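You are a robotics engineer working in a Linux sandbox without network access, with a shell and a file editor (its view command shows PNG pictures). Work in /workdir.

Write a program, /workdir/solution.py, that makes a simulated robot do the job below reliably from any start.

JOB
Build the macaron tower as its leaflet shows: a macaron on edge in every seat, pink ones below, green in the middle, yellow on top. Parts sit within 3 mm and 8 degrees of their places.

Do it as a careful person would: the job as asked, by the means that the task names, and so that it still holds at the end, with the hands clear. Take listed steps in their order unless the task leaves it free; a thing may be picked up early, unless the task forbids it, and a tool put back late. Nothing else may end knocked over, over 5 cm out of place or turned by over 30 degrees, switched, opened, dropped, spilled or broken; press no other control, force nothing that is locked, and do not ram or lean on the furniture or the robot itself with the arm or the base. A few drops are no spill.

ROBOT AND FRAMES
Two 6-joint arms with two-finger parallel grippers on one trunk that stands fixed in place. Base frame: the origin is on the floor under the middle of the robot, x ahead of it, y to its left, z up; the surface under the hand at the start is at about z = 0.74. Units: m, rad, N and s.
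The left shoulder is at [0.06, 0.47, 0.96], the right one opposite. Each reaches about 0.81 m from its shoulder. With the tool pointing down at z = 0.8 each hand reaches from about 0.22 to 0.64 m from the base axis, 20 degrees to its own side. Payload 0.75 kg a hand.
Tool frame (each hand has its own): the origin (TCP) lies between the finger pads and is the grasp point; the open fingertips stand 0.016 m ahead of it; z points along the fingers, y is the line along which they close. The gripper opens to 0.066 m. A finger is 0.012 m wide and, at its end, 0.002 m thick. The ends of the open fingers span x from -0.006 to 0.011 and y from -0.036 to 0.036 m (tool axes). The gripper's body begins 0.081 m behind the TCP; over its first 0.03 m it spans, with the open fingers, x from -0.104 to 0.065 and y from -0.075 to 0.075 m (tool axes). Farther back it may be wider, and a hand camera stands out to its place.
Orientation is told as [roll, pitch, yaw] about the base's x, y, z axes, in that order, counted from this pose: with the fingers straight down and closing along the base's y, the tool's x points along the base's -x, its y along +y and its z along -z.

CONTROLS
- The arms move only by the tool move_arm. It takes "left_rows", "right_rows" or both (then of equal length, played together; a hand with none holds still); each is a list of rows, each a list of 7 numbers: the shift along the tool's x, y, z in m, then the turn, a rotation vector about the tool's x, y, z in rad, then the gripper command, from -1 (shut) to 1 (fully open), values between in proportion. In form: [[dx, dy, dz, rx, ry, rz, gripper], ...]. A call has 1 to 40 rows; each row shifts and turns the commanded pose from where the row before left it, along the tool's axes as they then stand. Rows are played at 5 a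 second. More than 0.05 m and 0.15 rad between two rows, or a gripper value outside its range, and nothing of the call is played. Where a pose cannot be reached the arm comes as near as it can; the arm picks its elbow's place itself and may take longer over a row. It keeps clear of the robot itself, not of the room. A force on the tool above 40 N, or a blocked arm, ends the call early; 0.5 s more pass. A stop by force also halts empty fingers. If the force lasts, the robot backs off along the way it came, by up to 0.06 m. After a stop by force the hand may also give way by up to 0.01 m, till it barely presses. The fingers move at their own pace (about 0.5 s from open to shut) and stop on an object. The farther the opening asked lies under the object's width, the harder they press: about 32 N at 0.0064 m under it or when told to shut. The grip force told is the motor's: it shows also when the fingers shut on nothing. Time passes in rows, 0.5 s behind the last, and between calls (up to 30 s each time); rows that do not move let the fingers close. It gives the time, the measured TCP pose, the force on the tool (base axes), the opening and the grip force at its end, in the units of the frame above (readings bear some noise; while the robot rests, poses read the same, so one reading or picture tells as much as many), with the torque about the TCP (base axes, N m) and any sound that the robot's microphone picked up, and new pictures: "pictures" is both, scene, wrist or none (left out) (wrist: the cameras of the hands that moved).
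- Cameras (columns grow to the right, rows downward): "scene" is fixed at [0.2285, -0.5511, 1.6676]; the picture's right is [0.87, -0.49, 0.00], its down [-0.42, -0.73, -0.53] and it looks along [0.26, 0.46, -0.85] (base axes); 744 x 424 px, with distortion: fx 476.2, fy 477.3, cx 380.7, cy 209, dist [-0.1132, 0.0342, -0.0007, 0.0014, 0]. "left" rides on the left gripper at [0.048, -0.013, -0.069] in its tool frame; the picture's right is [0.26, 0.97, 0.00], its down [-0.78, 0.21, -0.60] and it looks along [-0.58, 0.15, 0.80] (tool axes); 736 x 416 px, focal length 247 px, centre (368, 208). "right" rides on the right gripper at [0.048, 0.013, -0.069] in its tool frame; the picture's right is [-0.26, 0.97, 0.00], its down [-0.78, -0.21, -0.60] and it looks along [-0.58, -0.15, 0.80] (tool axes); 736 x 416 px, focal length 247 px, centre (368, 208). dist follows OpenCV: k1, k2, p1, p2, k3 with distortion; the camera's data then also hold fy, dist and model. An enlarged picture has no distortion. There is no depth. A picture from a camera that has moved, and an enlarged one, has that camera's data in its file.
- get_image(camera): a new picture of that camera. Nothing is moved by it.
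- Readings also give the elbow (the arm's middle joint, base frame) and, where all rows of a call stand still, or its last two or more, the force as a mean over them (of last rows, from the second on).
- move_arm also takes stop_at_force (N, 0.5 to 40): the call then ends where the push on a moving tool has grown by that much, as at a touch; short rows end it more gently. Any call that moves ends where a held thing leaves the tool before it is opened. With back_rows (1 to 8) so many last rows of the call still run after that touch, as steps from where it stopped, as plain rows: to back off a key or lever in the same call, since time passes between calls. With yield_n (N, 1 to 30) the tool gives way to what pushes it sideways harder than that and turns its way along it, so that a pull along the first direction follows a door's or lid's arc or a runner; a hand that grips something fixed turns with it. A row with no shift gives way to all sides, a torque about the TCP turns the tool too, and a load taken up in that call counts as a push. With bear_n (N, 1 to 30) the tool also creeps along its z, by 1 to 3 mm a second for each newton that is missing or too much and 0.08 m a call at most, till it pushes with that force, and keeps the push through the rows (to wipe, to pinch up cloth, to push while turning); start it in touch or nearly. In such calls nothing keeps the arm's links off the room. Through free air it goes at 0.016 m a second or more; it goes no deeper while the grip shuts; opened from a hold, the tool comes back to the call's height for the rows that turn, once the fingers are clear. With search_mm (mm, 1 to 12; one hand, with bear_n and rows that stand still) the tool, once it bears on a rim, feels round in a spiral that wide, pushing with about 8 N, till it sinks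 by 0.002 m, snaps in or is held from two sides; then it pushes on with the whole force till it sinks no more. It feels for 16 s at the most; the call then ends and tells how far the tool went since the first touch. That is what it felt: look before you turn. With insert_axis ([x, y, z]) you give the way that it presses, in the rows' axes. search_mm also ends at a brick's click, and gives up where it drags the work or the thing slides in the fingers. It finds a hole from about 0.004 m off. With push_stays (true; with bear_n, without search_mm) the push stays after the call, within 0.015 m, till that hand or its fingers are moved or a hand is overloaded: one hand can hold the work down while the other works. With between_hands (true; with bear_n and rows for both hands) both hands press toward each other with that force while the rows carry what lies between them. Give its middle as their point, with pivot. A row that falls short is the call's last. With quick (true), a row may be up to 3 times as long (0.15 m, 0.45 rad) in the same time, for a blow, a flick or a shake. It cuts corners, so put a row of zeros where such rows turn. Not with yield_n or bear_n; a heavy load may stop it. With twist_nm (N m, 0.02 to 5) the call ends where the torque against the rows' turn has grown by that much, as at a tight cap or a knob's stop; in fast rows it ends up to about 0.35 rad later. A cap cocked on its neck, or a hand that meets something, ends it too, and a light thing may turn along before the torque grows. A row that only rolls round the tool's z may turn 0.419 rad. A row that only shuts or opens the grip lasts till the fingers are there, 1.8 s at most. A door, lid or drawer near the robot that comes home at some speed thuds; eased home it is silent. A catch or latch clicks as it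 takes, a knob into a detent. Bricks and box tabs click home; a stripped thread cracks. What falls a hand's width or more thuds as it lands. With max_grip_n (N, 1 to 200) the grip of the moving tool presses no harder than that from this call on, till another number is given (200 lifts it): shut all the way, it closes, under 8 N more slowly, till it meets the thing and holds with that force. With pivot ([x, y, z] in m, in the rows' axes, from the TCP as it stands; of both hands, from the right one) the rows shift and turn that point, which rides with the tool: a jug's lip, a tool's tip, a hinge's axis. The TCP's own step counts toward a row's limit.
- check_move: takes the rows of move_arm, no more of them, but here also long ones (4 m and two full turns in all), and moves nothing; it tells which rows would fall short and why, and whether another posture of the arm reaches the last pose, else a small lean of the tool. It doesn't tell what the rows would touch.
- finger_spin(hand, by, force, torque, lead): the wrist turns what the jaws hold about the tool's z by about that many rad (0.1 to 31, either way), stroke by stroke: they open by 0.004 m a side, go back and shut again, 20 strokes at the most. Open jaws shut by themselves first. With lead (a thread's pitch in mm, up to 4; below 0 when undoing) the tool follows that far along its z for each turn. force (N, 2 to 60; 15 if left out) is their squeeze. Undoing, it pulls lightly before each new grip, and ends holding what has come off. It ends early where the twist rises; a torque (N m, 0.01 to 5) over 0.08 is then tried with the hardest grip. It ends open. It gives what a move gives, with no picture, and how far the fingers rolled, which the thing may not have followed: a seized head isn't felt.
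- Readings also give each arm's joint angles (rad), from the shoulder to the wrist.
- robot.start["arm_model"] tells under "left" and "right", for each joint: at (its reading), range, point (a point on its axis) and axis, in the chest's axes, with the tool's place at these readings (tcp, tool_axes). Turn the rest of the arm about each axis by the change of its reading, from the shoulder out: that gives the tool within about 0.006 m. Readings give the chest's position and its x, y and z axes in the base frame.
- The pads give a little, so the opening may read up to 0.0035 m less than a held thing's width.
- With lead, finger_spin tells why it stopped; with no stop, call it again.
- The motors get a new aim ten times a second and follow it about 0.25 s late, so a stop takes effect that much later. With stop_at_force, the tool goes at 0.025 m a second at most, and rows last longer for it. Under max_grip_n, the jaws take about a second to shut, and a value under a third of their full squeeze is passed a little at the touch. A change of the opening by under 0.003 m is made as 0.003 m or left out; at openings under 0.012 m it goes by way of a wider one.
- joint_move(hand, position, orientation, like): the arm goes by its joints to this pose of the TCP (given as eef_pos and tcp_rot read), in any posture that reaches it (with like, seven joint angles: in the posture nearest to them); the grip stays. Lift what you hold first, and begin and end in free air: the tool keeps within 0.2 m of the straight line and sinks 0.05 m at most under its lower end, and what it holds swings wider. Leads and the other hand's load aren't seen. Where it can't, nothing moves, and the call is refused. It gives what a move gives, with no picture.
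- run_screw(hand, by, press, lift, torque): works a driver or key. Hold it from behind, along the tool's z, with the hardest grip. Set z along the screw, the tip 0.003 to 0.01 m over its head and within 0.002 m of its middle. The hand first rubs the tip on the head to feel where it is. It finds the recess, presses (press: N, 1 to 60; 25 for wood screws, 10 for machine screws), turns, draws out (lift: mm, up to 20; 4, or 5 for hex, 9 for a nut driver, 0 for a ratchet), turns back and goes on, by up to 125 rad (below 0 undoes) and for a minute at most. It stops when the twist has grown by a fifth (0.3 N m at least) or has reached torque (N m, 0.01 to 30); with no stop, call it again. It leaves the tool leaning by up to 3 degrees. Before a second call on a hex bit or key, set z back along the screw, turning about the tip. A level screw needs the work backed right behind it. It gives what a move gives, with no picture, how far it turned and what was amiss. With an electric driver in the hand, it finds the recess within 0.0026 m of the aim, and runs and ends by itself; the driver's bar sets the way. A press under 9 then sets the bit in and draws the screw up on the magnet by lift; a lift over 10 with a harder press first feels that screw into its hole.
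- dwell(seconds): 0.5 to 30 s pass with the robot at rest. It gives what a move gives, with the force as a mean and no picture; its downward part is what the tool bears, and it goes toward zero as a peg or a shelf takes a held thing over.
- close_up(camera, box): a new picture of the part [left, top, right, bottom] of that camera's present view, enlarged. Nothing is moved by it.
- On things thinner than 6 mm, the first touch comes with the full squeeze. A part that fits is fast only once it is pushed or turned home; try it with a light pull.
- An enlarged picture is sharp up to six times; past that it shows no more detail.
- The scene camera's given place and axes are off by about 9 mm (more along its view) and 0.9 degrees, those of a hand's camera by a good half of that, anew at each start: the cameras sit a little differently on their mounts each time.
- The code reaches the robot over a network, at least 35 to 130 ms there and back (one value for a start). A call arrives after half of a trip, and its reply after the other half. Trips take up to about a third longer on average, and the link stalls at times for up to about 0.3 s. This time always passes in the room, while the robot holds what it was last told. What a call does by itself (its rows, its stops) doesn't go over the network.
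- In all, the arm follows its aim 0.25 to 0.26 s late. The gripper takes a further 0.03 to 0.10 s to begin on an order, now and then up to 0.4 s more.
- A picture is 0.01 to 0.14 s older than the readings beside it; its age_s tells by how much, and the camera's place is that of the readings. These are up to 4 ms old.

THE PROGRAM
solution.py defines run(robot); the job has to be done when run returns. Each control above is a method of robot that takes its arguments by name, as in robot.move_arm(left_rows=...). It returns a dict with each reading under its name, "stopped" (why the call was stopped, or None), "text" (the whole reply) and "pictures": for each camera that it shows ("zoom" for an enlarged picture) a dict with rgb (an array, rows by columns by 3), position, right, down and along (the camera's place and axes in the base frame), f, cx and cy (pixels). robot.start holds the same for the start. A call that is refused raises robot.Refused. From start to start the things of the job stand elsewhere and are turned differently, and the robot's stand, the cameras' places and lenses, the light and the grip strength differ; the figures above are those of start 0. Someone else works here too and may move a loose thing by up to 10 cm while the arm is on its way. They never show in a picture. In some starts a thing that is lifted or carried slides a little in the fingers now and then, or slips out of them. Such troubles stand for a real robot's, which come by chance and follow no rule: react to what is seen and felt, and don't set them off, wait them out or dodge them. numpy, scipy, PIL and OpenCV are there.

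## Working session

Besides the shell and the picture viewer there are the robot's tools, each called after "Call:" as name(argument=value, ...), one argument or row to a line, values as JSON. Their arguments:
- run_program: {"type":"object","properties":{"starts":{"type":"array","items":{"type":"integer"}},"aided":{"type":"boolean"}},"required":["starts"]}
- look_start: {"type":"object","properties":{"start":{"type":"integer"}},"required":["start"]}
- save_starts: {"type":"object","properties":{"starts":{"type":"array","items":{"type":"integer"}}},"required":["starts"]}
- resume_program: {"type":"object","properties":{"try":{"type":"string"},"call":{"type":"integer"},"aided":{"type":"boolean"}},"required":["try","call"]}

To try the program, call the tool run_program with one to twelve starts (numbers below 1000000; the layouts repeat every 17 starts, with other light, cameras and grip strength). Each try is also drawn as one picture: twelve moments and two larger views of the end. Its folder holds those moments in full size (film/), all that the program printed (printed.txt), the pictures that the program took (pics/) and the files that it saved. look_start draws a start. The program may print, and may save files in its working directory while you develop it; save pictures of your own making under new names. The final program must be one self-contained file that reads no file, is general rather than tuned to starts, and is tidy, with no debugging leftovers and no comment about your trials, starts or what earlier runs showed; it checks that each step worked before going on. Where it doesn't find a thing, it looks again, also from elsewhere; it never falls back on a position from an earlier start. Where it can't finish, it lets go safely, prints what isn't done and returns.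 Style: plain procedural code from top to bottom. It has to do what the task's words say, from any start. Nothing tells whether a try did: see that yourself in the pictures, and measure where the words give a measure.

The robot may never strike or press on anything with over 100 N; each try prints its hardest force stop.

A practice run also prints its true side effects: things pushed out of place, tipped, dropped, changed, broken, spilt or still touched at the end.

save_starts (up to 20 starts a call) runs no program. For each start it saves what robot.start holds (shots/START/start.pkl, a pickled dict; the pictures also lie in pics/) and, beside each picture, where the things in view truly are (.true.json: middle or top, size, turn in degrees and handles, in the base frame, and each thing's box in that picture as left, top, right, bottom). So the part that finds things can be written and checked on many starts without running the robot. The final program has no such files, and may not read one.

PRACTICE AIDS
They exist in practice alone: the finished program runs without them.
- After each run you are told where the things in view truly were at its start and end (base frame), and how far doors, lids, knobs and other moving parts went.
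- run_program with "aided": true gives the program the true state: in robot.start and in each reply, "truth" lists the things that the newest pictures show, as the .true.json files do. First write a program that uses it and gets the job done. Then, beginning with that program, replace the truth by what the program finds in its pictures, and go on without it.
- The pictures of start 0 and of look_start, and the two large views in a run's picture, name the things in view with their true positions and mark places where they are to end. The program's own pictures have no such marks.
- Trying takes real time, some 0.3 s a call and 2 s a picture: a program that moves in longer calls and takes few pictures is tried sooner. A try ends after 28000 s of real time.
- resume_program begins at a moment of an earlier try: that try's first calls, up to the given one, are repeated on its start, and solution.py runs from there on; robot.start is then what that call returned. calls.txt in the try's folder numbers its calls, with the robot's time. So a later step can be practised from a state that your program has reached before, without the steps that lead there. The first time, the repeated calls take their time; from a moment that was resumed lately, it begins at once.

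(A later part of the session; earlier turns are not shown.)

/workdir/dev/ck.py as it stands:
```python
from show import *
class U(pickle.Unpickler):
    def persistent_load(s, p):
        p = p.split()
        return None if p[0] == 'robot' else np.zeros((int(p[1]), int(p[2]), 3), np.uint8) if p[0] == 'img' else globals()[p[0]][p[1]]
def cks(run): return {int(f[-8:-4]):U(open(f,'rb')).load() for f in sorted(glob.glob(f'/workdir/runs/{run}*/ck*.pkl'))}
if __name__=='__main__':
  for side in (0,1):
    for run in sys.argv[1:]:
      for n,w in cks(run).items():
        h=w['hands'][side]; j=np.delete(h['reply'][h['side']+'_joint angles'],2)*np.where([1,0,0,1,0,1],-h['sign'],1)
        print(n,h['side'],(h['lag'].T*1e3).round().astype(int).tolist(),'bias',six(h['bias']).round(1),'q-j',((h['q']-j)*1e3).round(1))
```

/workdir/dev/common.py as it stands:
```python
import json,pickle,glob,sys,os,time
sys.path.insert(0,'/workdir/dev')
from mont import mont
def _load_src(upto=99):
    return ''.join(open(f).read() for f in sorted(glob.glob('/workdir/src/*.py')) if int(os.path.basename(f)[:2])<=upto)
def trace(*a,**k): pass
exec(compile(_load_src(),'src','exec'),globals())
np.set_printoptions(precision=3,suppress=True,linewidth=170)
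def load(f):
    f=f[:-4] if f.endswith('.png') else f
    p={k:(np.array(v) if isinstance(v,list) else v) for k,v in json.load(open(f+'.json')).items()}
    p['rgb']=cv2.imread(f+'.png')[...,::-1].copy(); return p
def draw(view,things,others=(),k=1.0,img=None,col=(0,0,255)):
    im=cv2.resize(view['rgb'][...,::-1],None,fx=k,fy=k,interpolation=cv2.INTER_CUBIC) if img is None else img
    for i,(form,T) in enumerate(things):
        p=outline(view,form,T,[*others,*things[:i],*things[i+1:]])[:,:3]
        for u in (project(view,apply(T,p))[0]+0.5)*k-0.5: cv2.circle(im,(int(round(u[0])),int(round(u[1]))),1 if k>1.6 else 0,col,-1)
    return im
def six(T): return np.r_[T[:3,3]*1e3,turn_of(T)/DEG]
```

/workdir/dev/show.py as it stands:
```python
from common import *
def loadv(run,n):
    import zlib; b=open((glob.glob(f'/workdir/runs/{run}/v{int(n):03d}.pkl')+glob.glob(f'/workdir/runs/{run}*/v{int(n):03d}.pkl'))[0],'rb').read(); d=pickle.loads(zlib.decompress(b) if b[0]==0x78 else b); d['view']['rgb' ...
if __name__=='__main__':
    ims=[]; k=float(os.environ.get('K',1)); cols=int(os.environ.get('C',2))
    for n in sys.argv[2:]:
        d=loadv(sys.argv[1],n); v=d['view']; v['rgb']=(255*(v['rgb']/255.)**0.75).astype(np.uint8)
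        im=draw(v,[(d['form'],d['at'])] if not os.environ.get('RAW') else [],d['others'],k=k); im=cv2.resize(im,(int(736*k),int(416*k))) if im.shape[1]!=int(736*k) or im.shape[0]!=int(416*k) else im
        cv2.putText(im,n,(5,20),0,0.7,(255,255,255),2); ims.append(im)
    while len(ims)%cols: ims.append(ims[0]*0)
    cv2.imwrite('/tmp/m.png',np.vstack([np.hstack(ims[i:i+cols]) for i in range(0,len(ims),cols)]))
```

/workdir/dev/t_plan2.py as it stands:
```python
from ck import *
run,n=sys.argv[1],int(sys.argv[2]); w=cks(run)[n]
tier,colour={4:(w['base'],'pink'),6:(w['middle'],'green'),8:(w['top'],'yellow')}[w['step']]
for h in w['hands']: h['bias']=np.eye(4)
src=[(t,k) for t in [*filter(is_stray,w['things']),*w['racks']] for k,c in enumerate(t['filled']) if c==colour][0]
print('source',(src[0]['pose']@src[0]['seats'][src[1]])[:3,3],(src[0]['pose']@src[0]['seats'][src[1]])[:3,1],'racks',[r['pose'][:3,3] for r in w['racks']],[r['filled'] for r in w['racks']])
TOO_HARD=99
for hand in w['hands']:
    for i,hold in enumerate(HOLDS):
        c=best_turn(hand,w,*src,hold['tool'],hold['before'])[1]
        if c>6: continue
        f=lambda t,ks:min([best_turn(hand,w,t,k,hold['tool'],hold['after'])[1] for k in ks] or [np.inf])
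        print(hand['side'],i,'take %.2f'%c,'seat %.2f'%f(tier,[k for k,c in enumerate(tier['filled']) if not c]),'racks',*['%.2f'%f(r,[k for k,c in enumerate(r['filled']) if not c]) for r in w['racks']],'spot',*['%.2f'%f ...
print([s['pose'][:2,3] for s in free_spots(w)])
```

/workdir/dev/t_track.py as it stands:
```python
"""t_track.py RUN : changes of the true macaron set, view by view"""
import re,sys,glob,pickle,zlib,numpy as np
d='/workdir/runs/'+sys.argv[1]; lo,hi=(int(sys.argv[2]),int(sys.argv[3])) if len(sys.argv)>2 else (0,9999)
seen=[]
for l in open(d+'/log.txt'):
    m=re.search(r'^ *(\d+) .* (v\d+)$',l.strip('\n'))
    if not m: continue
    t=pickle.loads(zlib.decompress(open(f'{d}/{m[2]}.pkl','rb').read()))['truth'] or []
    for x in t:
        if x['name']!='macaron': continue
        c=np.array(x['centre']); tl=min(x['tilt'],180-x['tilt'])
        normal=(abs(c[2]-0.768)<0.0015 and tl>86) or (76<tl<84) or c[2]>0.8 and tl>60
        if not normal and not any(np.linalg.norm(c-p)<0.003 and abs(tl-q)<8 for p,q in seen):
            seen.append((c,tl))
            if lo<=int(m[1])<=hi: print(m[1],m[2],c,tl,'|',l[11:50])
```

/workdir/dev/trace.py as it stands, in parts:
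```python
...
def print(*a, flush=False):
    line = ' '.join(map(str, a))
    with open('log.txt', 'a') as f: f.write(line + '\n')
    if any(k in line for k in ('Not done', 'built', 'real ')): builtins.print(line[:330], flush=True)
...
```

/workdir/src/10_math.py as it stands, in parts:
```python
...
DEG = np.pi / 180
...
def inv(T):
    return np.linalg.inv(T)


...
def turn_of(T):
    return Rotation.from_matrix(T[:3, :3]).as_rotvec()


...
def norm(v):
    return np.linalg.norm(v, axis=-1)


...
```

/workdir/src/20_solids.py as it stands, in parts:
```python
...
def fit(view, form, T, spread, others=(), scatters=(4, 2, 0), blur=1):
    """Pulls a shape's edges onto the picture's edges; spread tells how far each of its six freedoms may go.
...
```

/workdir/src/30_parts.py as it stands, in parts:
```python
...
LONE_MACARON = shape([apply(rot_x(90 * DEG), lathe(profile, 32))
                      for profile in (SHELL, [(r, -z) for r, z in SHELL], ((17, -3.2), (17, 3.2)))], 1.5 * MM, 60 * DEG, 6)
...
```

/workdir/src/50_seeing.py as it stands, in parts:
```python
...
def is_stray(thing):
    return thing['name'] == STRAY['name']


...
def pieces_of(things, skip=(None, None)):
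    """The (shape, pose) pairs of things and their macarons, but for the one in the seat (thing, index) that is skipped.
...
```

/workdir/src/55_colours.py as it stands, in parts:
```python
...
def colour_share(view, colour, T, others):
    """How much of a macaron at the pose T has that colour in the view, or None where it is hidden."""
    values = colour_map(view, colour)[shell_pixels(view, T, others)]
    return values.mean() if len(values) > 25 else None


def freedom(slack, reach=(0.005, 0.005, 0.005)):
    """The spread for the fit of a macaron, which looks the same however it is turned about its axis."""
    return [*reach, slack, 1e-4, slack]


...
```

View /tmp/m.png

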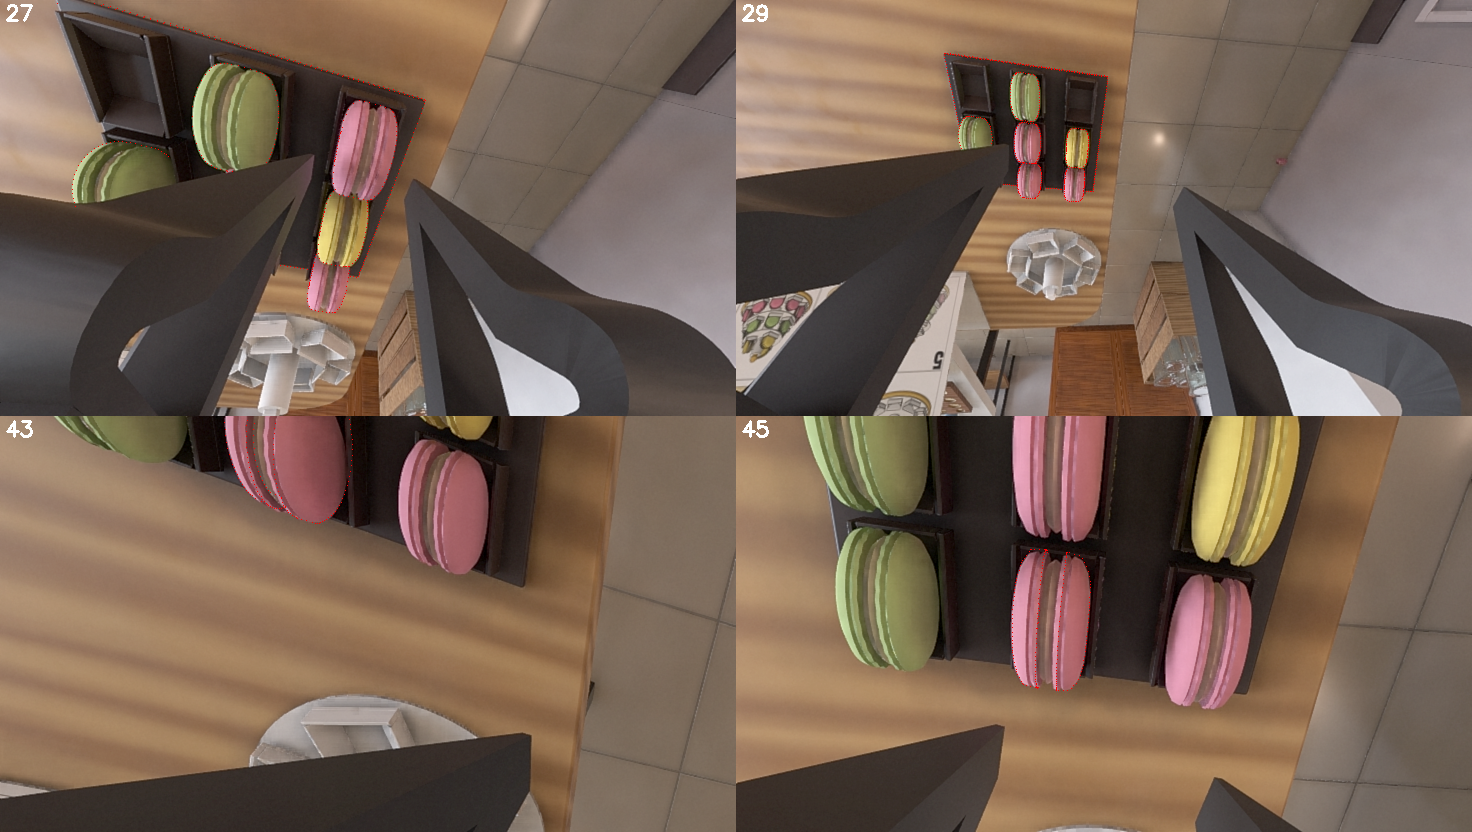

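```bash
cd /workdir && for d in runs/02[1-5]_*; do f=$d/log.txt; [ -f $f ] || f=$d/printed.txt; grep -n "left the tool" $f | while IFS=: read n rest; do prev=$(sed -n "$((n>3?n-3:1)),$((n+1))p" $f); if ! echo "$prev" | grep -q "DROP"; then echo "== $d"; sed -n "$((n-2)),$((n+7))p" $f | grep -v "true " | cut -c1-190; fi; done; done 2>/dev/null | head -120
```

```text
== runs/022_start14
 593 1139s grip 0.0412 
 595 1142s way 1.44 
 596 1142s !!! stopped in row 1 (right hand): the held thing left the tool; the commanded pose is now the measured one ['stopped in row 1 (right hand): the held thing left the tool; the comm
 596 1142s LOST 0.0281 [492.6 -72.0 812.9 | 114.4 129.9 11.4] 
   TRUE tower base [0.345, 0.078, 0.78] -107.0 0
   TRUE middle tier [0.346, 0.079, 0.842] -107.0 0
   TRUE top tier [0.346, 0.079, 0.903] 15.0 0
   TRUE macarons 13 ['b 0.7/80', 'b 1.0/80', 'b 1.1/80', 'b 1.1/80', 'b 1.3/80', 'b 1.4/80', 'b 1.9/80', 'm 0.5/80', 'm 1.2/80', 'm 1.2/80', 'm 1.4/80', 'm 1.5/80', 't 1.1/80']
Not done: the yellow macarons
real 1618 s, cpu 232 s
== runs/022_start15
 442  821s grip 0.0226 
 444  824s way 0.3953 
 445  826s !!! stopped in row 7 (left hand): the held thing left the tool; the commanded pose is now the measured one ['heard: thud', 'stopped in row 7 (left hand): the held thing left the t
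 445  826s LOST 0 [426.1 190.4 945.8 | -27.3 -176.9 -0.6] 
   TRUE tower base [0.342, -0.005, 0.78] -78.0 0
   TRUE middle tier [0.342, -0.006, 0.842] 42.0 0
   TRUE top tier [0.637, -0.263, 0.779] 15.0 0
   TRUE macarons 14 ['?? [0.405, 0.119, 0.751] 138.0 tilt 180', '?? [0.434, -0.189, 0.768] -12.0 tilt 90', '?? [0.469, -0.249, 0.768] -12.0 tilt 90', 'b 0.6/80', 'b 0.8/80', 'b 0.9/80', 'b 0
Not done: the green macarons, the top tier, the yellow macarons
real 1271 s, cpu 182 s
== runs/022_start9
 457  865s grip 0.0228 
 459  867s way 0.5326 
 460  870s !!! stopped in row 8 (right hand): the held thing left the tool; the commanded pose is now the measured one ['stopped in row 8 (right hand): the held thing left the tool; the comm
 460  870s LOST 0 [380.8 -71.2 943.9 | -178.1 17.7 -1.4] 
   TRUE tower base [0.346, 0.08, 0.78] 177.0 0
   TRUE middle tier [0.347, 0.08, 0.842] -63.0 0
   TRUE top tier [0.663, -0.217, 0.779] -7.0 0
   TRUE macarons 13 ['?? [0.454, -0.027, 0.751] -2.0 tilt 0', 'b 0.5/80', 'b 0.7/80', 'b 0.9/80', 'b 0.9/80', 'b 1.1/80', 'b 1.1/80', 'b 1.2/80', 'b 1.5/80', 'b 1.7/80', 'm 1.1/80', 'm 1.6/8
Not done: the green macarons, the top tier, the yellow macarons
real 1285 s, cpu 177 s
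== runs/023_start7
 305  576s held [-0.0 -0.2 8.2 | -1.4 -0.0 1.4] [-0.004  0.     0.008] 0.8272 v095
 305  576s miss [-13.5 0.0 -8.2 | -0.8 0.6 -0.7] 
 306  579s !!! stopped in row 3 (right hand): the held thing left the tool; the commanded pose is now the measured one ['stopped in row 3 (right hand): the held thing left the tool; the comm
 306  579s PUT FAILED 0.0347 [359.5 -97.2 805.4 | -101.9 94.9 44.9] 
 306  579s ===== pink 5 4 6 
 306  579s LOST [ 0.359 -0.097  0.805] 
   TRUE tower base [0.336, -0.011, 0.78] 171.0 0
   TRUE middle tier [0.699, 0.169, 0.774] -66.0 0
   TRUE top tier [0.68, -0.373, 0.779] 78.0 0
   TRUE macarons 13 ['?? [0.35, -0.08, 0.819] -170.0 tilt 100', '?? [0.394, -0.294, 0.768] 2.0 tilt 90', '?? [0.397, -0.346, 0.768] 2.0 tilt 90', '?? [0.443, -0.342, 0.768] 2.0 tilt 90', '??
== runs/024_start7
 598 1063s end [-2.2 -0.0 -1.0 | -0.0 -0.4 -0.1] 
 599 1065s grip 0.0412 
 601 1069s !!! stopped in row 3 (right hand): the held thing left the tool; the commanded pose is now the measured one ['stopped in row 3 (right hand): the held thing left the tool; the comm
 601 1069s ===== pink 1 0 6 
 601 1069s LOST [ 0.507 -0.148  0.769] 
   TRUE macarons 13 ['?? [0.508, -0.146, 0.751] 75.0 tilt 180', 'b 0.6/80', 'b 0.6/80', 'b 0.6/80', 'b 0.6/80', 'b 1.1/80', 'b 1.3/80', 'b 1.5/80', 'b 1.8/80']
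 609 1077s look base [-13.3 10.0 15.7 | 2.5 3.7 0.1] 0.6035 v211
== runs/025_start17
 807 1523s miss [-1.2 0.4 0.5 | 0.1 0.8 0.2] 
 809 1532s BLOCKED [-1.2 -5.5 -7.6 | 0.4 -0.5 0.1] 
 810 1534s !!! stopped in row 4 (right hand): the held thing left the tool; the commanded pose is now the measured one ['stopped in row 4 (right hand): the held thing left the tool; the comm
 810 1534s TAKE FAILED 
 815 1542s look rack [0.1 3.0 1.2 | 1.4 0.5 0.4] 0.7547 v227
 815 1542s ===== pink 1 1 11 
 815 1542s plan right 0 0.8053 
 818 1549s look rack [-2.3 2.8 1.5 | 0.3 0.3 -0.0] 0.6036 v228
 818 1549s miss [0.0 2.1 -86.0 | 0.2 -0.2 0.3] 
 820 1552s look rack [0.1 -0.2 -0.6 | -0.0 -0.5 -0.3] 0.4722 v229
== runs/025_start18
 968 1544s look middle tier [-12.4 -12.3 14.4 | -2.3 1.7 0.5] 0.6467 v322
 969      MOVED top tier [0.672, -0.336, 0.819] -107.0 -> [0.668, -0.336, 0.779] -108.0 0
 969 1554s !!! stopped in row 8 (right hand): the held thing left the tool; the commanded pose is now the measured one ['heard: thud', 'stopped in row 8 (right hand): the held thing left the
 969 1554s TIER FAILED 0 [670.8 -333.4 965.7 | 2.6 159.2 0.4] 
   TRUE macarons 13 ['?? [0.505, 0.237, 0.768] -166.0 tilt 90', 'b 0.8/80', 'b 0.8/80', 'b 1.2/80', 'b 1.4/80', 'b 1.6/80', 'b 1.6/80', 'm 0.8/80', 'm 1.1/80', 'm 1.1/80', 'm 1.2/80', 'm 1.2
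 978 1566s look middle tier [12.4 7.4 -0.4 | 0.6 -1.6 -0.6] 0.6887 v323
 979 1566s key middle tier [0.707 0.388] v324
== runs/025_start21
 498  848s miss [-0.4 1.3 0.2 | 0.6 0.3 0.3] 
 500  851s BLOCKED [-2.6 5.4 -7.1 | -0.1 -0.3 -0.1] 
 501  853s !!! stopped in row 4 (left hand): the held thing left the tool; the commanded pose is now the measured one ['stopped in row 4 (left hand): the held thing left the tool; the comman
 501  853s TAKE FAILED 
 506  860s look rack [2.0 1.7 1.4 | 0.7 0.1 -0.0] 0.768 v185
 506  860s ===== green 6 6 1 
 506  860s plan left 0 0.8488 
 509  868s look rack [-1.3 2.8 0.4 | 0.7 0.3 -0.0] 0.7399 v186
 509  868s miss [-1.2 -0.5 -137.0 | 1.0 -0.5 0.5] 
 511  871s look rack [-1.2 1.6 0.1 | 0.1 -0.5 0.1] 0.6265 v187
== runs/025_start21
 518  877s miss [-0.5 0.3 0.9 | -0.1 0.1 0.2] 
 520  880s BLOCKED [-2.5 6.7 -6.4 | -0.3 -0.2 -0.9] 
 521  882s !!! stopped in row 4 (left hand): the held thing left the tool; the commanded pose is now the measured one ['stopped in row 4 (left hand): the held thing left the tool; the comman
 521  882s TAKE FAILED 
 526  890s look rack [2.1 1.2 1.1 | 0.7 0.1 -0.1] 0.7692 v189
 526  890s ===== green 6 6 2 
 526  890s plan left 0 0.8487 
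 529  897s look rack [-1.4 2.7 0.4 | 0.7 0.2 0.0] 0.7419 v190
 529  897s miss [-1.6 0.0 -139.0 | 0.9 -0.4 0.6] 
 531  900s look rack [-0.9 1.8 -0.1 | 0.1 -0.5 0.1] 0.6199 v191
== runs/025_start22
 105  215s end [0.0 0.1 0.7 | -0.2 0.3 0.1] 
 106  217s grip 0.0227 
 108  221s !!! stopped in row 3 (left hand): the held thing left the tool; the commanded pose is now the measured one ['heard: thud', 'stopped in row 3 (left hand): the held thing left the t
 108  221s ===== pink 8 7 1 
 108  221s LOST [0.495 0.402 0.784] 
   TRUE macarons 15 ['?? [0.812, 1.301, 0.043] -125.0 tilt 47', '?? [0.846, 1.362, 0.053] 77.0 tilt 123', '?? [0.864, 1.322, 0.03] 70.0 tilt 144', 'b 1.6/80']
 112  222s !!! stopped in row 1 (left hand): the held thing left the tool; the commanded pose is now the measured one ['stopped in row 1 (left hand): the held thing left the tool; the comman
== runs/025_start22
   TRUE macarons 15 ['?? [0.812, 1.301, 0.043] -125.0 tilt 47', '?? [0.846, 1.362, 0.053] 77.0 tilt 123', '?? [0.864, 1.322, 0.03] 70.0 tilt 144', 'b 1.6/80']
 112  222s !!! stopped in row 1 (left hand): the held thing left the tool; the commanded pose is now the measured one ['stopped in row 1 (left hand): the held thing left the tool; the comman
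 116  227s look middle tier [-13.9 -0.7 3.7 | -3.4 1.5 1.0] 0.7366 v028
 116  227s look rack [-0.5 -0.5 -2.1 | 1.0 -0.2 -1.2] 0.8134 v029
 116  227s patches v030
 117  227s STRAY? [0.518 0.354 0.802] [ 0.051  0.998 -0.033] [-0.002  0.041] 0.4725 0.1966 v031
 119  236s look rack [6.4 -7.2 12.6 | -2.2 -1.5 0.5] 0.7144 v032
 119  236s patches v033
 121  240s look base [17.8 -15.3 -2.1 | -1.0 -2.5 0.9] 0.4663 v034
== runs/025_start23
 319  554s end [0.5 -0.9 0.4 | 0.4 0.2 0.1] 
 320  556s grip 0.0224 
 322  560s !!! stopped in row 3 (right hand): the held thing left the tool; the commanded pose is now the measured one ['stopped in row 3 (right hand): the held thing left the tool; the comm
 322  560s ===== pink 2 1 1 
 322  560s LOST [ 0.474 -0.259  0.786] 
   TRUE macarons 13 ['b 0.9/80', 'b 0.9/80', 'b 1.1/80', 'b 1.2/80', 'b 1.2/80', 'b 1.3/80', 'b 1.4/80']
 330  568s look base [-6.0 1.8 3.1 | -0.2 1.3 0.8] 0.6751 v101
```

```bash
cd /workdir/dev && sed -n '/^ 198 /,/^ 254 /p' ../runs/025_start22/log.txt | cut -c1-130 | head -30; sed -n '/^ 325 /,/^ 440 /p' ../runs/025_start17/log.txt | grep -v "look base\|held\|lined" | cut -c1-130 | tail -32; python3 t_track.py 025_start17 | head;  python3 crop.py 025_start22:65 025_start22:67 025_start22:69 025_start22:71 2>&1 | tail -1; cat crop.py
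```

```text
 198  363s STRAY? [ 0.316 -0.007  0.765] [ 0. -0.  1.] [-0.001  0.014] 0.7172 0.7172 v065
 198  363s ===== pink 7 7 1 
 198  363s plan right 10 3.423 
 202  392s look base [2.2 -6.2 -3.2 | -0.3 -2.2 -0.4] 0.7175 v066
 203  392s stray [-0.1 1.8 -0.4 | -0.0 0.0 0.0] 0.7298 v067
 203  392s miss [5.2 5.0 -103.5 | 2.2 0.3 0.3] 
 205  398s look base [-2.4 2.3 2.0 | 0.4 0.4 0.5] 0.7217 v068
 206  398s stray [-0.0 -0.1 -0.1 | 0.0 -0.0 -0.0] 0.8062 v069
 206  398s miss [-8.2 -0.9 -0.4 | -0.2 -1.1 1.2] 
 212  408s lined [2.1 0.5 -0.1 | -0.3 0.2 -0.3] 
 213  408s look base [0.0 -0.4 -0.4 | -0.1 -0.0 -0.0] 0.7153 v070
 214  408s stray [0.1 0.3 -0.1 | 0.0 -0.0 -0.0] 0.8043 v071
 214  408s miss [-0.4 0.9 -0.8 | -0.1 0.2 -0.4] 
 216  414s BLOCKED [7.1 4.6 -6.0 | -0.6 1.0 0.1] 
 218  415s look base [0.3 0.1 0.2 | 0.0 -0.1 -0.0] 0.702 v072
 219  415s stray [1.1 -0.0 0.2 | -0.0 -0.0 -0.0] 0.8385 v073
 219  415s miss [0.4 0.5 -6.0 | 0.1 0.2 0.0] 
 225  425s lined [-0.3 0.6 0.2 | -0.0 0.3 -0.3] 
 226  425s look base [-0.2 -0.1 0.0 | -0.0 0.1 0.0] 0.698 v074
 227  425s stray [0.0 -0.1 -0.0 | 0.0 -0.0 -0.0] 0.7977 v075
 227  425s miss [-2.4 1.4 -0.4 | -0.2 0.3 -0.3] 
 233  435s lined [-0.4 -2.6 0.5 | 0.4 -0.1 -0.3] 
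 234  435s look base [-0.0 0.3 -0.1 | 0.0 -0.0 -0.0] 0.7085 v076
 235  435s stray [0.1 0.0 0.0 | 0.0 0.0 -0.0] 0.8101 v077
 235  435s miss [-2.8 -2.2 0.3 | 0.5 0.1 -0.2] 
 241  444s lined [-2.2 -1.3 0.6 | 0.1 -0.4 -0.4] 
 242  444s look base [-0.1 -0.0 0.2 | 0.1 0.0 0.0] 0.7124 v078
 243  444s stray [0.0 0.1 -0.0 | 0.0 -0.0 -0.0] 0.8151 v079
 243  444s miss [-4.1 -0.8 0.0 | 0.1 -0.3 -0.4] 
 247  452s lined [0.7 -0.5 -0.4 | -0.0 0.2 -0.2] 
 815 1542s ===== pink 1 1 11 
 815 1542s plan right 0 0.8053 
 818 1549s look rack [-2.3 2.8 1.5 | 0.3 0.3 -0.0] 0.6036 v228
 818 1549s miss [0.0 2.1 -86.0 | 0.2 -0.2 0.3] 
 820 1552s look rack [0.1 -0.2 -0.6 | -0.0 -0.5 -0.3] 0.4722 v229
 820 1552s miss [-1.0 1.1 -2.9 | -0.3 0.6 -0.2] 
 825 1562s look rack [1.5 -0.1 -2.6 | -0.4 -3.3 -0.1] 0.4823 v230
 825 1562s miss [-3.0 0.5 1.1 | -0.3 3.1 -0.1] 
 832 1574s look rack [-1.5 0.0 2.2 | 0.1 3.4 -0.1] 0.4709 v231
 832 1574s miss [1.4 1.9 1.3 | -0.1 -3.3 -0.1] 
 835 1583s look rack [2.1 -0.4 -2.2 | -0.2 -3.5 0.1] 0.4783 v232
 835 1583s miss [-3.2 0.3 1.7 | -0.1 3.5 0.3] 
 842 1595s look rack [-1.9 0.1 2.7 | 0.3 3.8 -0.1] 0.4604 v233
 842 1595s miss [1.4 1.3 -0.5 | 0.4 -4.0 -0.1] 
 845 1604s look rack [1.9 0.0 -3.3 | -0.3 -4.2 0.0] 0.477 v234
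 845 1604s miss [-4.2 0.3 1.3 | -0.2 4.1 0.1] 
 848 1613s look rack [-1.6 0.2 2.7 | 0.2 4.1 -0.1] 0.4772 v235
 848 1613s miss [1.4 1.6 -0.6 | 0.1 -4.1 -0.2] 
 850 1621s BLOCKED [-1.7 -8.8 -7.1 | 0.8 -1.0 0.5] 
 852 1622s look rack [-0.0 0.1 0.2 | 0.1 -0.1 0.3] 0.4849 v236
 852 1622s miss [-1.8 1.7 -5.7 | 0.1 -0.2 0.2] 
 854 1632s BLOCKED [0.7 -8.6 -6.9 | 0.9 -0.7 0.4] 
 856 1633s look rack [0.1 0.3 0.1 | 0.1 0.0 0.1] 0.5019 v237
 856 1633s TAKE FAILED 
 859 1644s look rack [-0.4 3.4 1.0 | 1.4 0.5 0.2] 0.7382 v238
 860 1649s END 
   true tower base [0.336, -0.036, 0.78] 98.0 0
   true middle tier [0.73, 0.193, 0.774] -57.0 0
   true top tier [0.683, -0.309, 0.779] -111.0 0
   TRUE macarons 13 ['b 0.5/80', 'b 0.6/80', 'b 0.8/80', 'b 0.9/80', 'b 0.9/80', 'b 1.0/80', 'b 1.1/80', 'b 1.4/80']
Not done: the pink macarons, the middle tier, the green macarons, the top tier, the yellow macarons.
real 2427 s, cpu 727 s
324 v093 [ 0.506 -0.394  0.769] 39 | look top tier [-6.4 8.4 0.6 | 0.1 0.7 0
360 v112 [ 0.551 -0.378  0.769] 60 | look base [-0.4 2.7 1.0 | 0.5 0.1 -0.1]
431 v140 [ 0.55  -0.376  0.767] 21 | look rack [0.1 0.7 0.1 | -0.0 -0.1 0.2]
438 v142 [ 0.552 -0.375  0.768] 12 | look rack [-0.1 0.1 0.3 | 0.2 0.3 0.1] 
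474 v151 [ 0.549 -0.372  0.769] 3 | look rack [-0.2 0.2 0.4 | -0.0 0.1 -0.1
775 v220 [ 0.552 -0.369  0.769] 4 | look rack [2.1 -0.1 -2.5 | -0.4 -4.1 -0
"""crop.py run:n ...  -> /tmp/m.png, each view cropped round the fitted thing (env R half-size px, K zoom, C cols, RAW)"""
from show import *
R=int(os.environ.get('R',70)); k=float(os.environ.get('K',3)); cols=int(os.environ.get('C',4)); ims=[]
for a in sys.argv[1:]:
    run,n=a.split(':'); d=loadv(run,n); v=d['view']; v['rgb']=(255*(v['rgb']/255.)**0.75).astype(np.uint8)
    im=draw(v,[(d['form'],d['at'])] if not os.environ.get('RAW') else [],d['others'],k=k)
    c=(project(v,d['at'][:3,3])[0]*k).astype(int); r=int(R*k); im=cv2.copyMakeBorder(im,r,r,r,r,0)
    c=c.clip(0,np.array(im.shape[1::-1])-2*r); im=im[c[1]:c[1]+2*r,c[0]:c[0]+2*r].copy(); cv2.putText(im,a,(5,20),0,0.6,(255,255,255),2); ims.append(im)
while len(ims)%cols: ims.append(ims[0]*0)
cv2.imwrite('/tmp/m.png',np.vstack([np.hstack(ims[i:i+cols]) for i in range(0,len(ims),cols)]))
```

```bash
cd /workdir/dev && python3 show.py 025_start22 66 70 71 72; grep -n "v06[0-9]" ../runs/025_start22/log.txt | head -3; ls ../runs/025_start22/ck*|head -20; python3 t_plan2.py 025_start22 198
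```

```text
127: 174  331s look rack [-3.1 -7.6 1.6 | -3.1 0.6 -0.3] 0.7077 v060
129: 176  333s look rack [0.7 1.1 0.7 | -0.4 -0.1 0.5] 0.6623 v061
132: 183  340s look rack [0.3 0.3 0.1 | 0.1 -0.1 0.1] 0.6584 v062
../runs/025_start22/ck0000.pkl
../runs/025_start22/ck0002.pkl
../runs/025_start22/ck0018.pkl
../runs/025_start22/ck0024.pkl
../runs/025_start22/ck0057.pkl
../runs/025_start22/ck0091.pkl
../runs/025_start22/ck0108.pkl
../runs/025_start22/ck0127.pkl
../runs/025_start22/ck0171.pkl
../runs/025_start22/ck0191.pkl
../runs/025_start22/ck0198.pkl
../runs/025_start22/ck0254.pkl
../runs/025_start22/ck0287.pkl
../runs/025_start22/ck0350.pkl
../runs/025_start22/ck0403.pkl
../runs/025_start22/ck0463.pkl
../runs/025_start22/ck0514.pkl
../runs/025_start22/ck0569.pkl
../runs/025_start22/ck0635.pkl
../runs/025_start22/ck0684.pkl
source [ 0.316 -0.007  0.765] [ 0. -0.  1.] racks [array([0.535, 0.347, 0.74 ]), array([ 0.509, -0.236,  0.74 ])] [[None, 'green', None, 'green', None, 'yellow', 'green', 'pink', 'pink'], ['yellow', 'pink', 'green', 'pink', 'green', 'pink', 'pink', 'green', 'yellow']]
left 1 take 0.56 seat inf racks inf inf spot inf 0.38 0.39 0.37
left 2 take 0.68 seat inf racks inf inf spot inf 0.54 0.57 0.52
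left 10 take 0.75 seat inf racks inf inf spot inf 0.43 0.43 0.43
left 11 take 0.49 seat inf racks inf inf spot inf 0.33 0.33 0.33
left 12 take 0.46 seat inf racks inf inf spot inf 0.31 0.34 0.30
right 1 take 0.59 seat inf racks inf inf spot 0.38 inf inf inf
right 2 take 1.52 seat 1.80 racks inf inf spot 0.54 inf inf inf
right 3 take 1.82 seat 1.07 racks inf inf spot 0.77 inf inf inf
right 9 take 1.87 seat 0.86 racks inf inf spot 1.16 inf inf inf
right 10 take 1.57 seat 1.23 racks inf inf spot 0.44 inf inf inf
right 11 take 1.10 seat inf racks inf inf spot 0.33 inf inf inf
right 12 take 0.46 seat inf racks inf inf spot 0.30 inf inf inf
[array([ 0.3  , -0.236]), array([0.3  , 0.274]), array([0.3  , 0.347]), array([0.35 , 0.274])]
```

View /tmp/m.png

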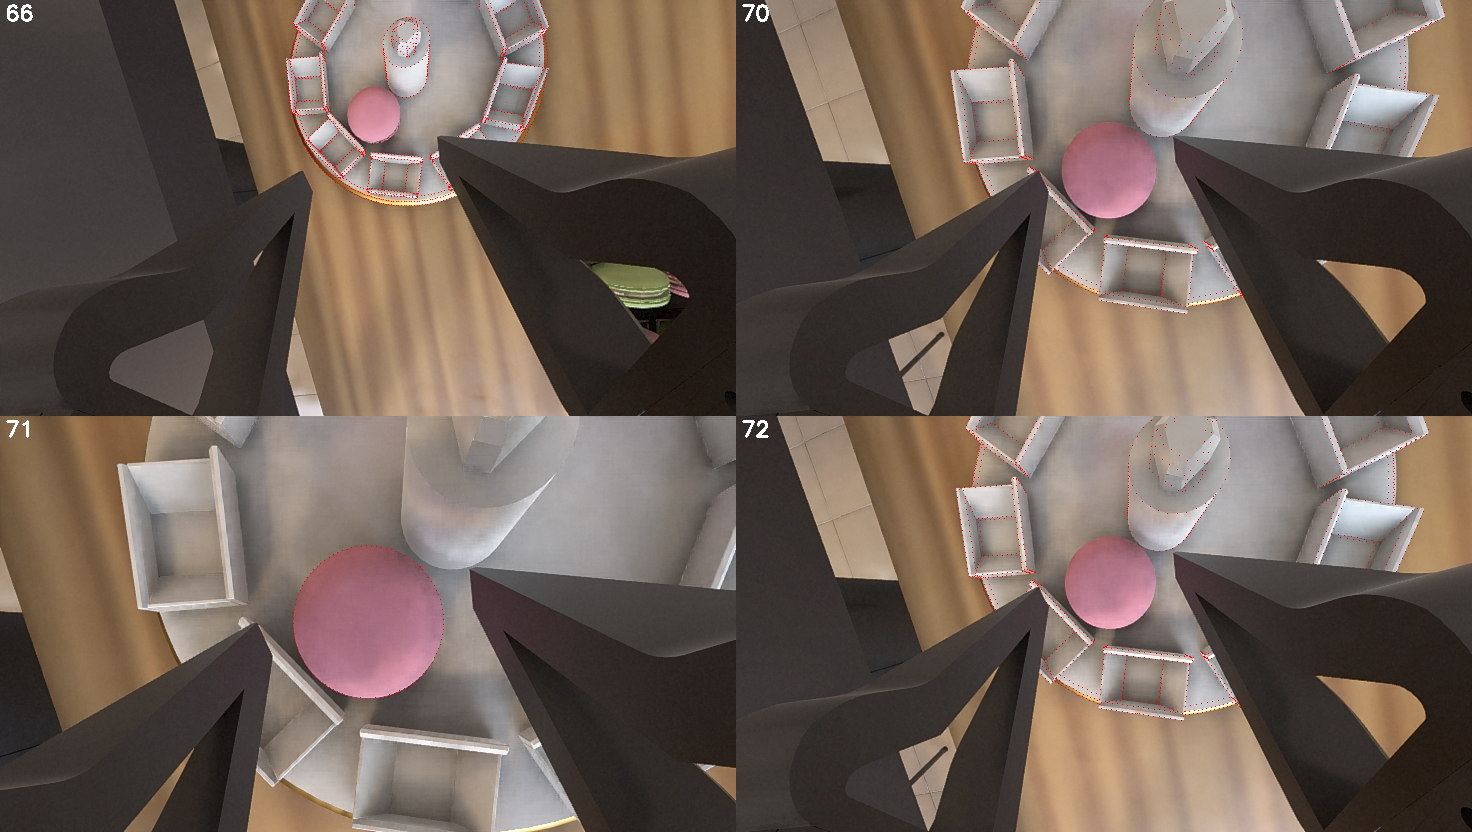

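```bash
cd /workdir/dev && cat > t_stray2.py <<'EOF'
"""accepted and near-accepted stray candidates against the truth"""
import re,sys,glob,pickle,zlib,numpy as np
for d in sorted(sum((glob.glob(f'/workdir/runs/{r}*') for r in sys.argv[1:]),[])):
  for l in open(d+'/log.txt'):
    if 'STRAY?' not in l: continue
    A=[np.array(a.split(),float) for a in re.findall(r'\[([^\]]*)\]',l)]; w=l.split(); s=float(w[-3])
    if s<0.4: continue
    t=pickle.loads(zlib.decompress(open(f'{d}/{w[-1]}.pkl','rb').read()))['truth'] or []
    m=[x for x in t if x['name']=='macaron']; best=min(m,key=lambda x:np.linalg.norm(x['centre']-A[0])) if m else None
    print(d[-11:],w[0],w[-1],'%.2f'%s,A[0],'axis z %.2f'%A[1][2],'clear',A[2],'|',best and (round(np.linalg.norm(best['centre']-A[0])*1e3),best['centre'],best['tilt']))
EOF
python3 t_stray2.py 025
```

```text
025_start17 325 v096 0.75 [ 0.506 -0.393  0.768] axis z 0.79 clear [0.   0.01] | (1, [0.506, -0.394, 0.769], 39)
025_start18 420 v134 0.73 [ 0.382 -0.01   0.777] axis z 0.04 clear [0.001 0.016] | (6, [0.385, -0.015, 0.776], 90)
025_start18 737 v244 0.67 [ 0.336 -0.06   0.813] axis z 0.42 clear [-0.004  0.052] | (24, [0.33, -0.067, 0.835], 114)
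025_start18 847 v287 0.81 [ 0.479 -0.159  0.753] axis z 1.00 clear [0.03  0.002] | (120, [0.386, -0.087, 0.778], 80)
025_start19 194 v065 0.76 [0.481 0.122 0.754] axis z 1.00 clear [0.026 0.003] | (6, [0.481, 0.117, 0.751], 0)
025_start19 248 v083 0.73 [0.603 0.052 0.75 ] axis z 1.00 clear [ 0.03  -0.002] | (4, [0.601, 0.049, 0.751], 0)
025_start19 427 v140 0.69 [ 0.485 -0.145  0.758] axis z 0.02 clear [ 0.03  -0.003] | (6, [0.481, -0.141, 0.761], 90)
025_start20 605 v234 0.62 [0.712 0.027 0.759] axis z 0.00 clear [ 0.03  -0.002] | (2, [0.711, 0.027, 0.761], 90)
025_start20 629 v260 0.42 [0.446 0.066 0.776] axis z -0.10 clear [-0.004  0.015] | (43, [0.425, 0.029, 0.779], 100)
025_start20 641 v274 0.63 [0.712 0.025 0.758] axis z -0.01 clear [ 0.03  -0.002] | (4, [0.711, 0.027, 0.761], 90)
025_start20 648 v281 0.62 [0.725 0.024 0.761] axis z -0.01 clear [0.03  0.001] | (14, [0.711, 0.027, 0.761], 90)
025_start20 676 v306 0.57 [ 0.747 -0.663  0.762] axis z 0.11 clear [0.03 0.  ] | (691, [0.711, 0.027, 0.761], 90)
025_start20 692 v314 0.61 [ 0.753 -0.668  0.755] axis z 0.10 clear [ 0.03  -0.006] | (696, [0.711, 0.027, 0.761], 90)
025_start20 708 v322 0.59 [ 0.749 -0.665  0.76 ] axis z 0.10 clear [ 0.03  -0.001] | (693, [0.711, 0.027, 0.761], 90)
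025_start20 749 v358 0.63 [0.706 0.027 0.759] axis z 0.02 clear [ 0.03  -0.002] | (5, [0.711, 0.027, 0.761], 90)
025_start20 763 v375 0.64 [0.724 0.052 0.762] axis z 0.09 clear [0.03  0.001] | (28, [0.711, 0.027, 0.761], 90)
025_start21 86 v033 0.78 [0.314 0.251 0.75 ] axis z 1.00 clear [ 0.008 -0.001] | (4, [0.315, 0.247, 0.751], 180)
025_start21 219 v083 0.80 [0.365 0.037 0.776] axis z 0.03 clear [0.001 0.016] | (0, [0.365, 0.037, 0.776], 90)
025_start22 117 v031 0.47 [0.518 0.354 0.802] axis z -0.03 clear [-0.002  0.041] | (39, [0.535, 0.346, 0.768], 90)
025_start22 127 v043 0.65 [0.58  0.359 0.792] axis z -0.08 clear [-0.006  0.03 ] | (29, [0.581, 0.343, 0.768], 90)
025_start22 198 v065 0.72 [ 0.316 -0.007  0.765] axis z 1.00 clear [-0.001  0.014] | (5, [0.316, -0.012, 0.766], 180)
025_start23 331 v105 0.66 [ 0.464 -0.262  0.777] axis z -0.11 clear [0.002 0.016] | (10, [0.468, -0.257, 0.769], 103)
025_start24 257 v092 0.65 [ 0.749 -0.057  0.747] axis z 1.00 clear [ 0.03  -0.005] | (5, [0.75, -0.054, 0.751], 0)
025_start24 280 v116 0.66 [ 0.749 -0.058  0.746] axis z 1.00 clear [ 0.03  -0.006] | (6, [0.75, -0.054, 0.751], 0)
025_start24 286 v121 0.70 [ 0.755 -0.052  0.74 ] axis z 1.00 clear [ 0.03  -0.011] | (12, [0.75, -0.054, 0.751], 0)
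025_start24 320 v150 0.51 [ 0.438 -0.318  0.791] axis z 0.39 clear [-0.003  0.029] | (34, [0.443, -0.342, 0.768], 90)
025_start24 321 v151 0.60 [ 0.435 -0.309  0.793] axis z 0.13 clear [-0.005  0.032] | (32, [0.439, -0.29, 0.768], 90)
025_start24 345 v174 0.50 [ 0.438 -0.314  0.792] axis z 0.47 clear [0.001 0.031] | (34, [0.439, -0.29, 0.768], 90)
025_start24 347 v176 0.50 [ 0.437 -0.319  0.796] axis z 0.59 clear [-0.003  0.036] | (37, [0.443, -0.342, 0.768], 90)
025_start24 348 v177 0.49 [ 0.444 -0.41   0.789] axis z 0.44 clear [-0.003  0.028] | (27, [0.447, -0.394, 0.768], 90)
025_start24 368 v202 0.65 [ 0.755 -0.067  0.762] axis z 1.00 clear [0.03  0.011] | (18, [0.75, -0.054, 0.751], 0)
025_start24 378 v215 0.65 [ 0.749 -0.058  0.746] axis z 1.00 clear [ 0.03  -0.005] | (6, [0.75, -0.054, 0.751], 0)
```

```bash
cd /workdir && for d in runs/02[3-5]_*; do awk -v d=$d '/ DROP /{print d, $0; on=1} on&&/TRUE mac/{n=split($0,a,"\x27"); for(i=1;i<=n;i++) if (a[i]~/^\?\?/ && a[i]!~/0.768\] [-0-9.]* tilt (90|89|91)/) print "            ", a[i]; on=0}' $d/log.txt; done | cut -c1-120
```

```text
runs/024_start14   63  155s DROP 6 31 [0.424 0.292 0.89 ] 
             ?? [0.397, 0.193, 0.751] 64.0 tilt 180
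runs/024_start14  308  580s DROP 6 13 [0.277 0.035 0.889] 
runs/024_start15  258  459s DROP 25 27 [ 0.299 -0.051  0.889] 
             ?? [0.305, -0.014, 0.766] -89.0 tilt 180
runs/024_start15  392  688s DROP 10 23 [ 0.427 -0.142  0.888] 
             ?? [0.576, -0.126, 0.751] -71.0 tilt 180
runs/024_start15  621 1039s DROP 16 17 [ 0.307 -0.247  0.894] 
             ?? [0.178, -0.355, 0.751] -121.0 tilt 180
runs/024_start7   63  147s DROP 8 11 [0.346 0.044 0.891] 
             ?? [0.342, 0.071, 0.788] -85.0 tilt 80
runs/024_start7  184  351s DROP 9 15 [0.404 0.039 0.89 ] 
             ?? [0.611, -0.47, 0.751] -17.0 tilt 0
runs/024_start7  417  780s DROP 14 21 [ 0.335 -0.028  0.888] 
             ?? [0.455, -0.19, 0.751] -144.0 tilt 180
runs/024_start7  519  934s DROP 10 12 [ 0.504 -0.148  0.894] 
             ?? [0.385, -0.244, 0.751] 157.0 tilt 180
runs/024_start7  684 1192s DROP 13 14 [ 0.504 -0.148  0.889] 
             ?? [0.292, -0.284, 0.761] 19.0 tilt 90
runs/024_start9  122  258s DROP 12 15 [0.384 0.109 0.89 ] 
             ?? [0.386, 0.082, 0.766] 176.0 tilt 180
runs/024_start9  245  465s DROP 5 12 [ 0.376 -0.057  0.891] 
runs/024_start9  338  615s DROP 1 23 [ 0.426 -0.089  0.886] 
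runs/024_start9  400  718s DROP 9 17 [ 0.418 -0.048  0.885] 
runs/024_start9  646 1180s DROP 15 29 [0.415 0.191 0.945] 
             ?? [0.413, 0.262, 0.761] -69.0 tilt 90
runs/024_start9  713 1295s DROP 7 17 [0.462 0.176 0.948] 
             ?? [0.587, 0.081, 0.751] -163.0 tilt 180
runs/024_start9  955 1729s DROP 12 29 [ 0.407 -0.061  0.948] 
             ?? [0.186, -0.531, 0.761] 83.0 tilt 87
runs/025_start17  317  513s DROP 1 17 [ 0.51  -0.397  0.884] 
runs/025_start18  412  649s DROP 18 19 [ 0.4   -0.034  0.89 ] 
             ?? [0.385, -0.015, 0.776] -90.0 tilt 90
runs/025_start18  839 1326s DROP 10 21 [ 0.472 -0.162  0.947] 
runs/025_start19  186  328s DROP 13 21 [0.448 0.072 0.889] 
             ?? [0.481, 0.117, 0.751] -49.0 tilt 0
runs/025_start19  419  678s DROP 13 29 [ 0.422 -0.18   0.892] 
             ?? [0.481, -0.141, 0.761] 102.0 tilt 90
runs/025_start20  568  929s DROP 23 31 [ 0.358 -0.059  0.947] 
             ?? [0.332, 0.04, 0.831] 171.0 tilt 95
             ?? [0.386, 0.041, 0.829] -19.0 tilt 92
             ?? [0.412, -0.006, 0.834] -40.0 tilt 97
             ?? [0.711, 0.027, 0.761] 37.0 tilt 90
runs/025_start21   66  162s DROP 4 13 [0.362 0.144 0.892] 
             ?? [0.315, 0.247, 0.751] -24.0 tilt 180
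runs/025_start21  211  406s DROP 13 15 [0.4   0.018 0.888] 
             ?? [0.365, 0.037, 0.776] -42.0 tilt 90
runs/025_start22  190  353s DROP 14 17 [0.311 0.058 0.891] 
             ?? [0.316, -0.012, 0.766] 17.0 tilt 180
             ?? [0.894, 1.351, 0.021] -78.0 tilt 90
runs/025_start24  232  380s DROP 15 19 [0.387 0.012 0.891] 
             ?? [0.75, -0.054, 0.751] -78.0 tilt 0
```

```bash
cd /workdir/dev && cat > t_src.py <<'EOF'
from ck import *
rows=[]
for run in sys.argv[1:]:
  W=cks(run); L=[l for l in open(f'/workdir/runs/{run}/log.txt').read().split('\n') if 'MOVED' not in l]
  w=None
  for i,l in enumerate(L):
    if ' ===== ' in l: w=W[int(l.split()[0])]; colour=l.split()[3]; att=0; ok=not any(is_stray(t) for t in w['things'])
    if ' grip ' in l or 'TAKE F' in l: w=None
    if w and ok and ' look rack' in l and ' miss ' in L[i+1]:
        d=loadv(run,int(l.split()[-1][1:])); view=d['view']
        src=[(t,k) for t in w['racks'] for k,c in enumerate(t['filled']) if c==colour][0]
        rack={**src[0],'pose':d['at']}; rack['group']=[rack]; k=src[1]
        place,others=rack['pose']@rack['seats'][k], d['others']+pieces_of([rack],(rack,k))
        T,score=fit(view,LONE_MACARON,place,freedom(0.08,[0.003]*3),others,(6,3,0))
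        shift,ray=(T-place)[:3,3],(T-view['pose'])[:3,3]; shift-=0.65*ray*(shift@ray)/(ray@ray)
        share=colour_share(view,colour,T,others) or 0
        r=(min(att,1),score,share,norm(shift)*1e3,norm(turn_of(inv(place)@T))/DEG); rows.append(r); att+=1
        if not(r[1]>0.55 and r[2]>0.6 and r[3]<2.5 and r[4]<6): print(run,l.split()[-1],np.array(r).round(2),flush=True)
R=np.array(rows)
for a in (0,1): print(a,(R[:,0]==a).sum(),np.percentile(R[R[:,0]==a][:,1:],[1,10,50,90,99],axis=0).T.round(2).tolist())
EOF
(python3 t_src.py 025_start18 025_start19 025_start20 025_start23 025_start24 > /tmp/a.txt &  python3 t_src.py 025_start17 025_start21 > /tmp/b.txt; wait); cat /tmp/a.txt; head -30 /tmp/b.txt;  wc -l /tmp/b.txt; tail -12 /tmp/b.txt
```

```text
025_start18 v343 [ 1.    0.37  0.67  3.49 13.02]
025_start19 v133 [0.   0.78 1.   2.81 2.12]
025_start23 v107 [0.   0.77 1.   2.79 9.81]
025_start23 v108 [ 1.    0.78  1.    2.09 11.53]
025_start23 v109 [ 1.    0.78  1.    2.15 11.73]
025_start23 v110 [ 1.    0.77  1.    2.08 11.87]
025_start23 v111 [ 1.    0.76  1.    2.13 11.75]
025_start23 v112 [ 1.    0.74  1.    2.11 11.81]
025_start23 v113 [ 1.    0.76  1.    2.09 11.81]
0 65 [[0.72, 0.76, 0.84, 0.86, 0.88], [1.0, 1.0, 1.0, 1.0, 1.0], [0.06, 0.17, 0.56, 1.54, 2.79], [0.26, 1.32, 2.46, 3.42, 6.09]]
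1 182 [[0.71, 0.76, 0.81, 0.84, 0.87], [1.0, 1.0, 1.0, 1.0, 1.0], [0.1, 0.17, 0.27, 0.7, 2.13], [0.11, 1.2, 2.21, 3.0, 11.82]]
025_start17 v135 [ 0.    0.7   0.95  4.64 19.35]
025_start17 v136 [1.   0.45 0.9  3.28 8.88]
025_start17 v137 [1.   0.39 0.92 3.31 6.52]
025_start17 v138 [1.   0.37 0.99 3.27 9.68]
025_start17 v139 [1.   0.4  0.9  3.21 7.32]
025_start17 v140 [1.   0.25 0.98 1.67 5.23]
025_start17 v141 [1.   0.25 0.97 1.5  2.06]
025_start17 v144 [0.   0.26 0.91 5.56 8.07]
025_start17 v145 [1.   0.27 0.95 2.31 2.51]
025_start17 v146 [1.   0.26 0.97 2.19 1.78]
025_start17 v147 [1.   0.28 0.89 3.04 6.5 ]
025_start17 v148 [1.   0.25 0.96 1.5  2.26]
025_start17 v149 [ 1.    0.29  0.92  2.22 11.67]
025_start17 v150 [1.   0.27 0.84 3.71 4.86]
025_start17 v153 [0.   0.29 0.98 4.01 5.19]
025_start17 v154 [1.   0.22 1.   1.84 5.99]
025_start17 v155 [1.   0.28 1.   0.97 2.54]
025_start17 v158 [0.   0.29 0.98 4.31 8.14]
025_start17 v159 [1.   0.29 1.   1.76 3.91]
025_start17 v162 [0.   0.3  1.   2.59 8.33]
025_start17 v163 [1.   0.27 0.99 2.13 8.64]
025_start17 v164 [1.   0.27 1.   2.41 5.06]
025_start17 v165 [1.   0.29 1.   1.79 3.02]
025_start17 v166 [1.   0.32 0.99 3.14 6.39]
025_start17 v167 [1.   0.31 1.   2.16 3.58]
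025_start17 v168 [1.   0.3  0.98 2.97 9.17]
025_start17 v169 [1.   0.24 0.96 2.32 1.  ]
025_start17 v172 [0.   0.29 0.82 6.79 2.89]
025_start17 v173 [1.   0.24 0.97 1.92 6.91]
025_start17 v174 [1.   0.28 0.99 1.9  6.9 ]
123 /tmp/b.txt
025_start21 v222 [1.   0.27 0.62 3.39 2.66]
025_start21 v225 [0.   0.28 0.82 5.11 7.9 ]
025_start21 v226 [ 1.    0.3   0.87  3.69 14.78]
025_start21 v227 [1.   0.29 0.73 0.65 7.06]
025_start21 v230 [0.   0.26 0.81 5.04 8.98]
025_start21 v231 [ 1.    0.29  0.81  3.1  12.44]
025_start21 v232 [1.   0.26 0.71 0.63 6.73]
025_start21 v235 [ 0.    0.29  0.99  3.59 19.  ]
025_start21 v236 [ 1.    0.26  0.8   3.24 13.33]
025_start21 v237 [1.   0.26 0.73 0.21 6.57]
0 41 [[0.26, 0.27, 0.33, 0.85, 0.87], [0.78, 0.82, 0.99, 1.0, 1.0], [0.11, 0.28, 2.75, 5.31, 6.51], [0.87, 1.99, 4.31, 12.63, 19.52]]
1 139 [[0.22, 0.25, 0.28, 0.83, 0.86], [0.6, 0.77, 0.99, 1.0, 1.0], [0.11, 0.21, 2.19, 3.86, 4.68], [0.71, 1.5, 3.55, 9.23, 14.65]]
```

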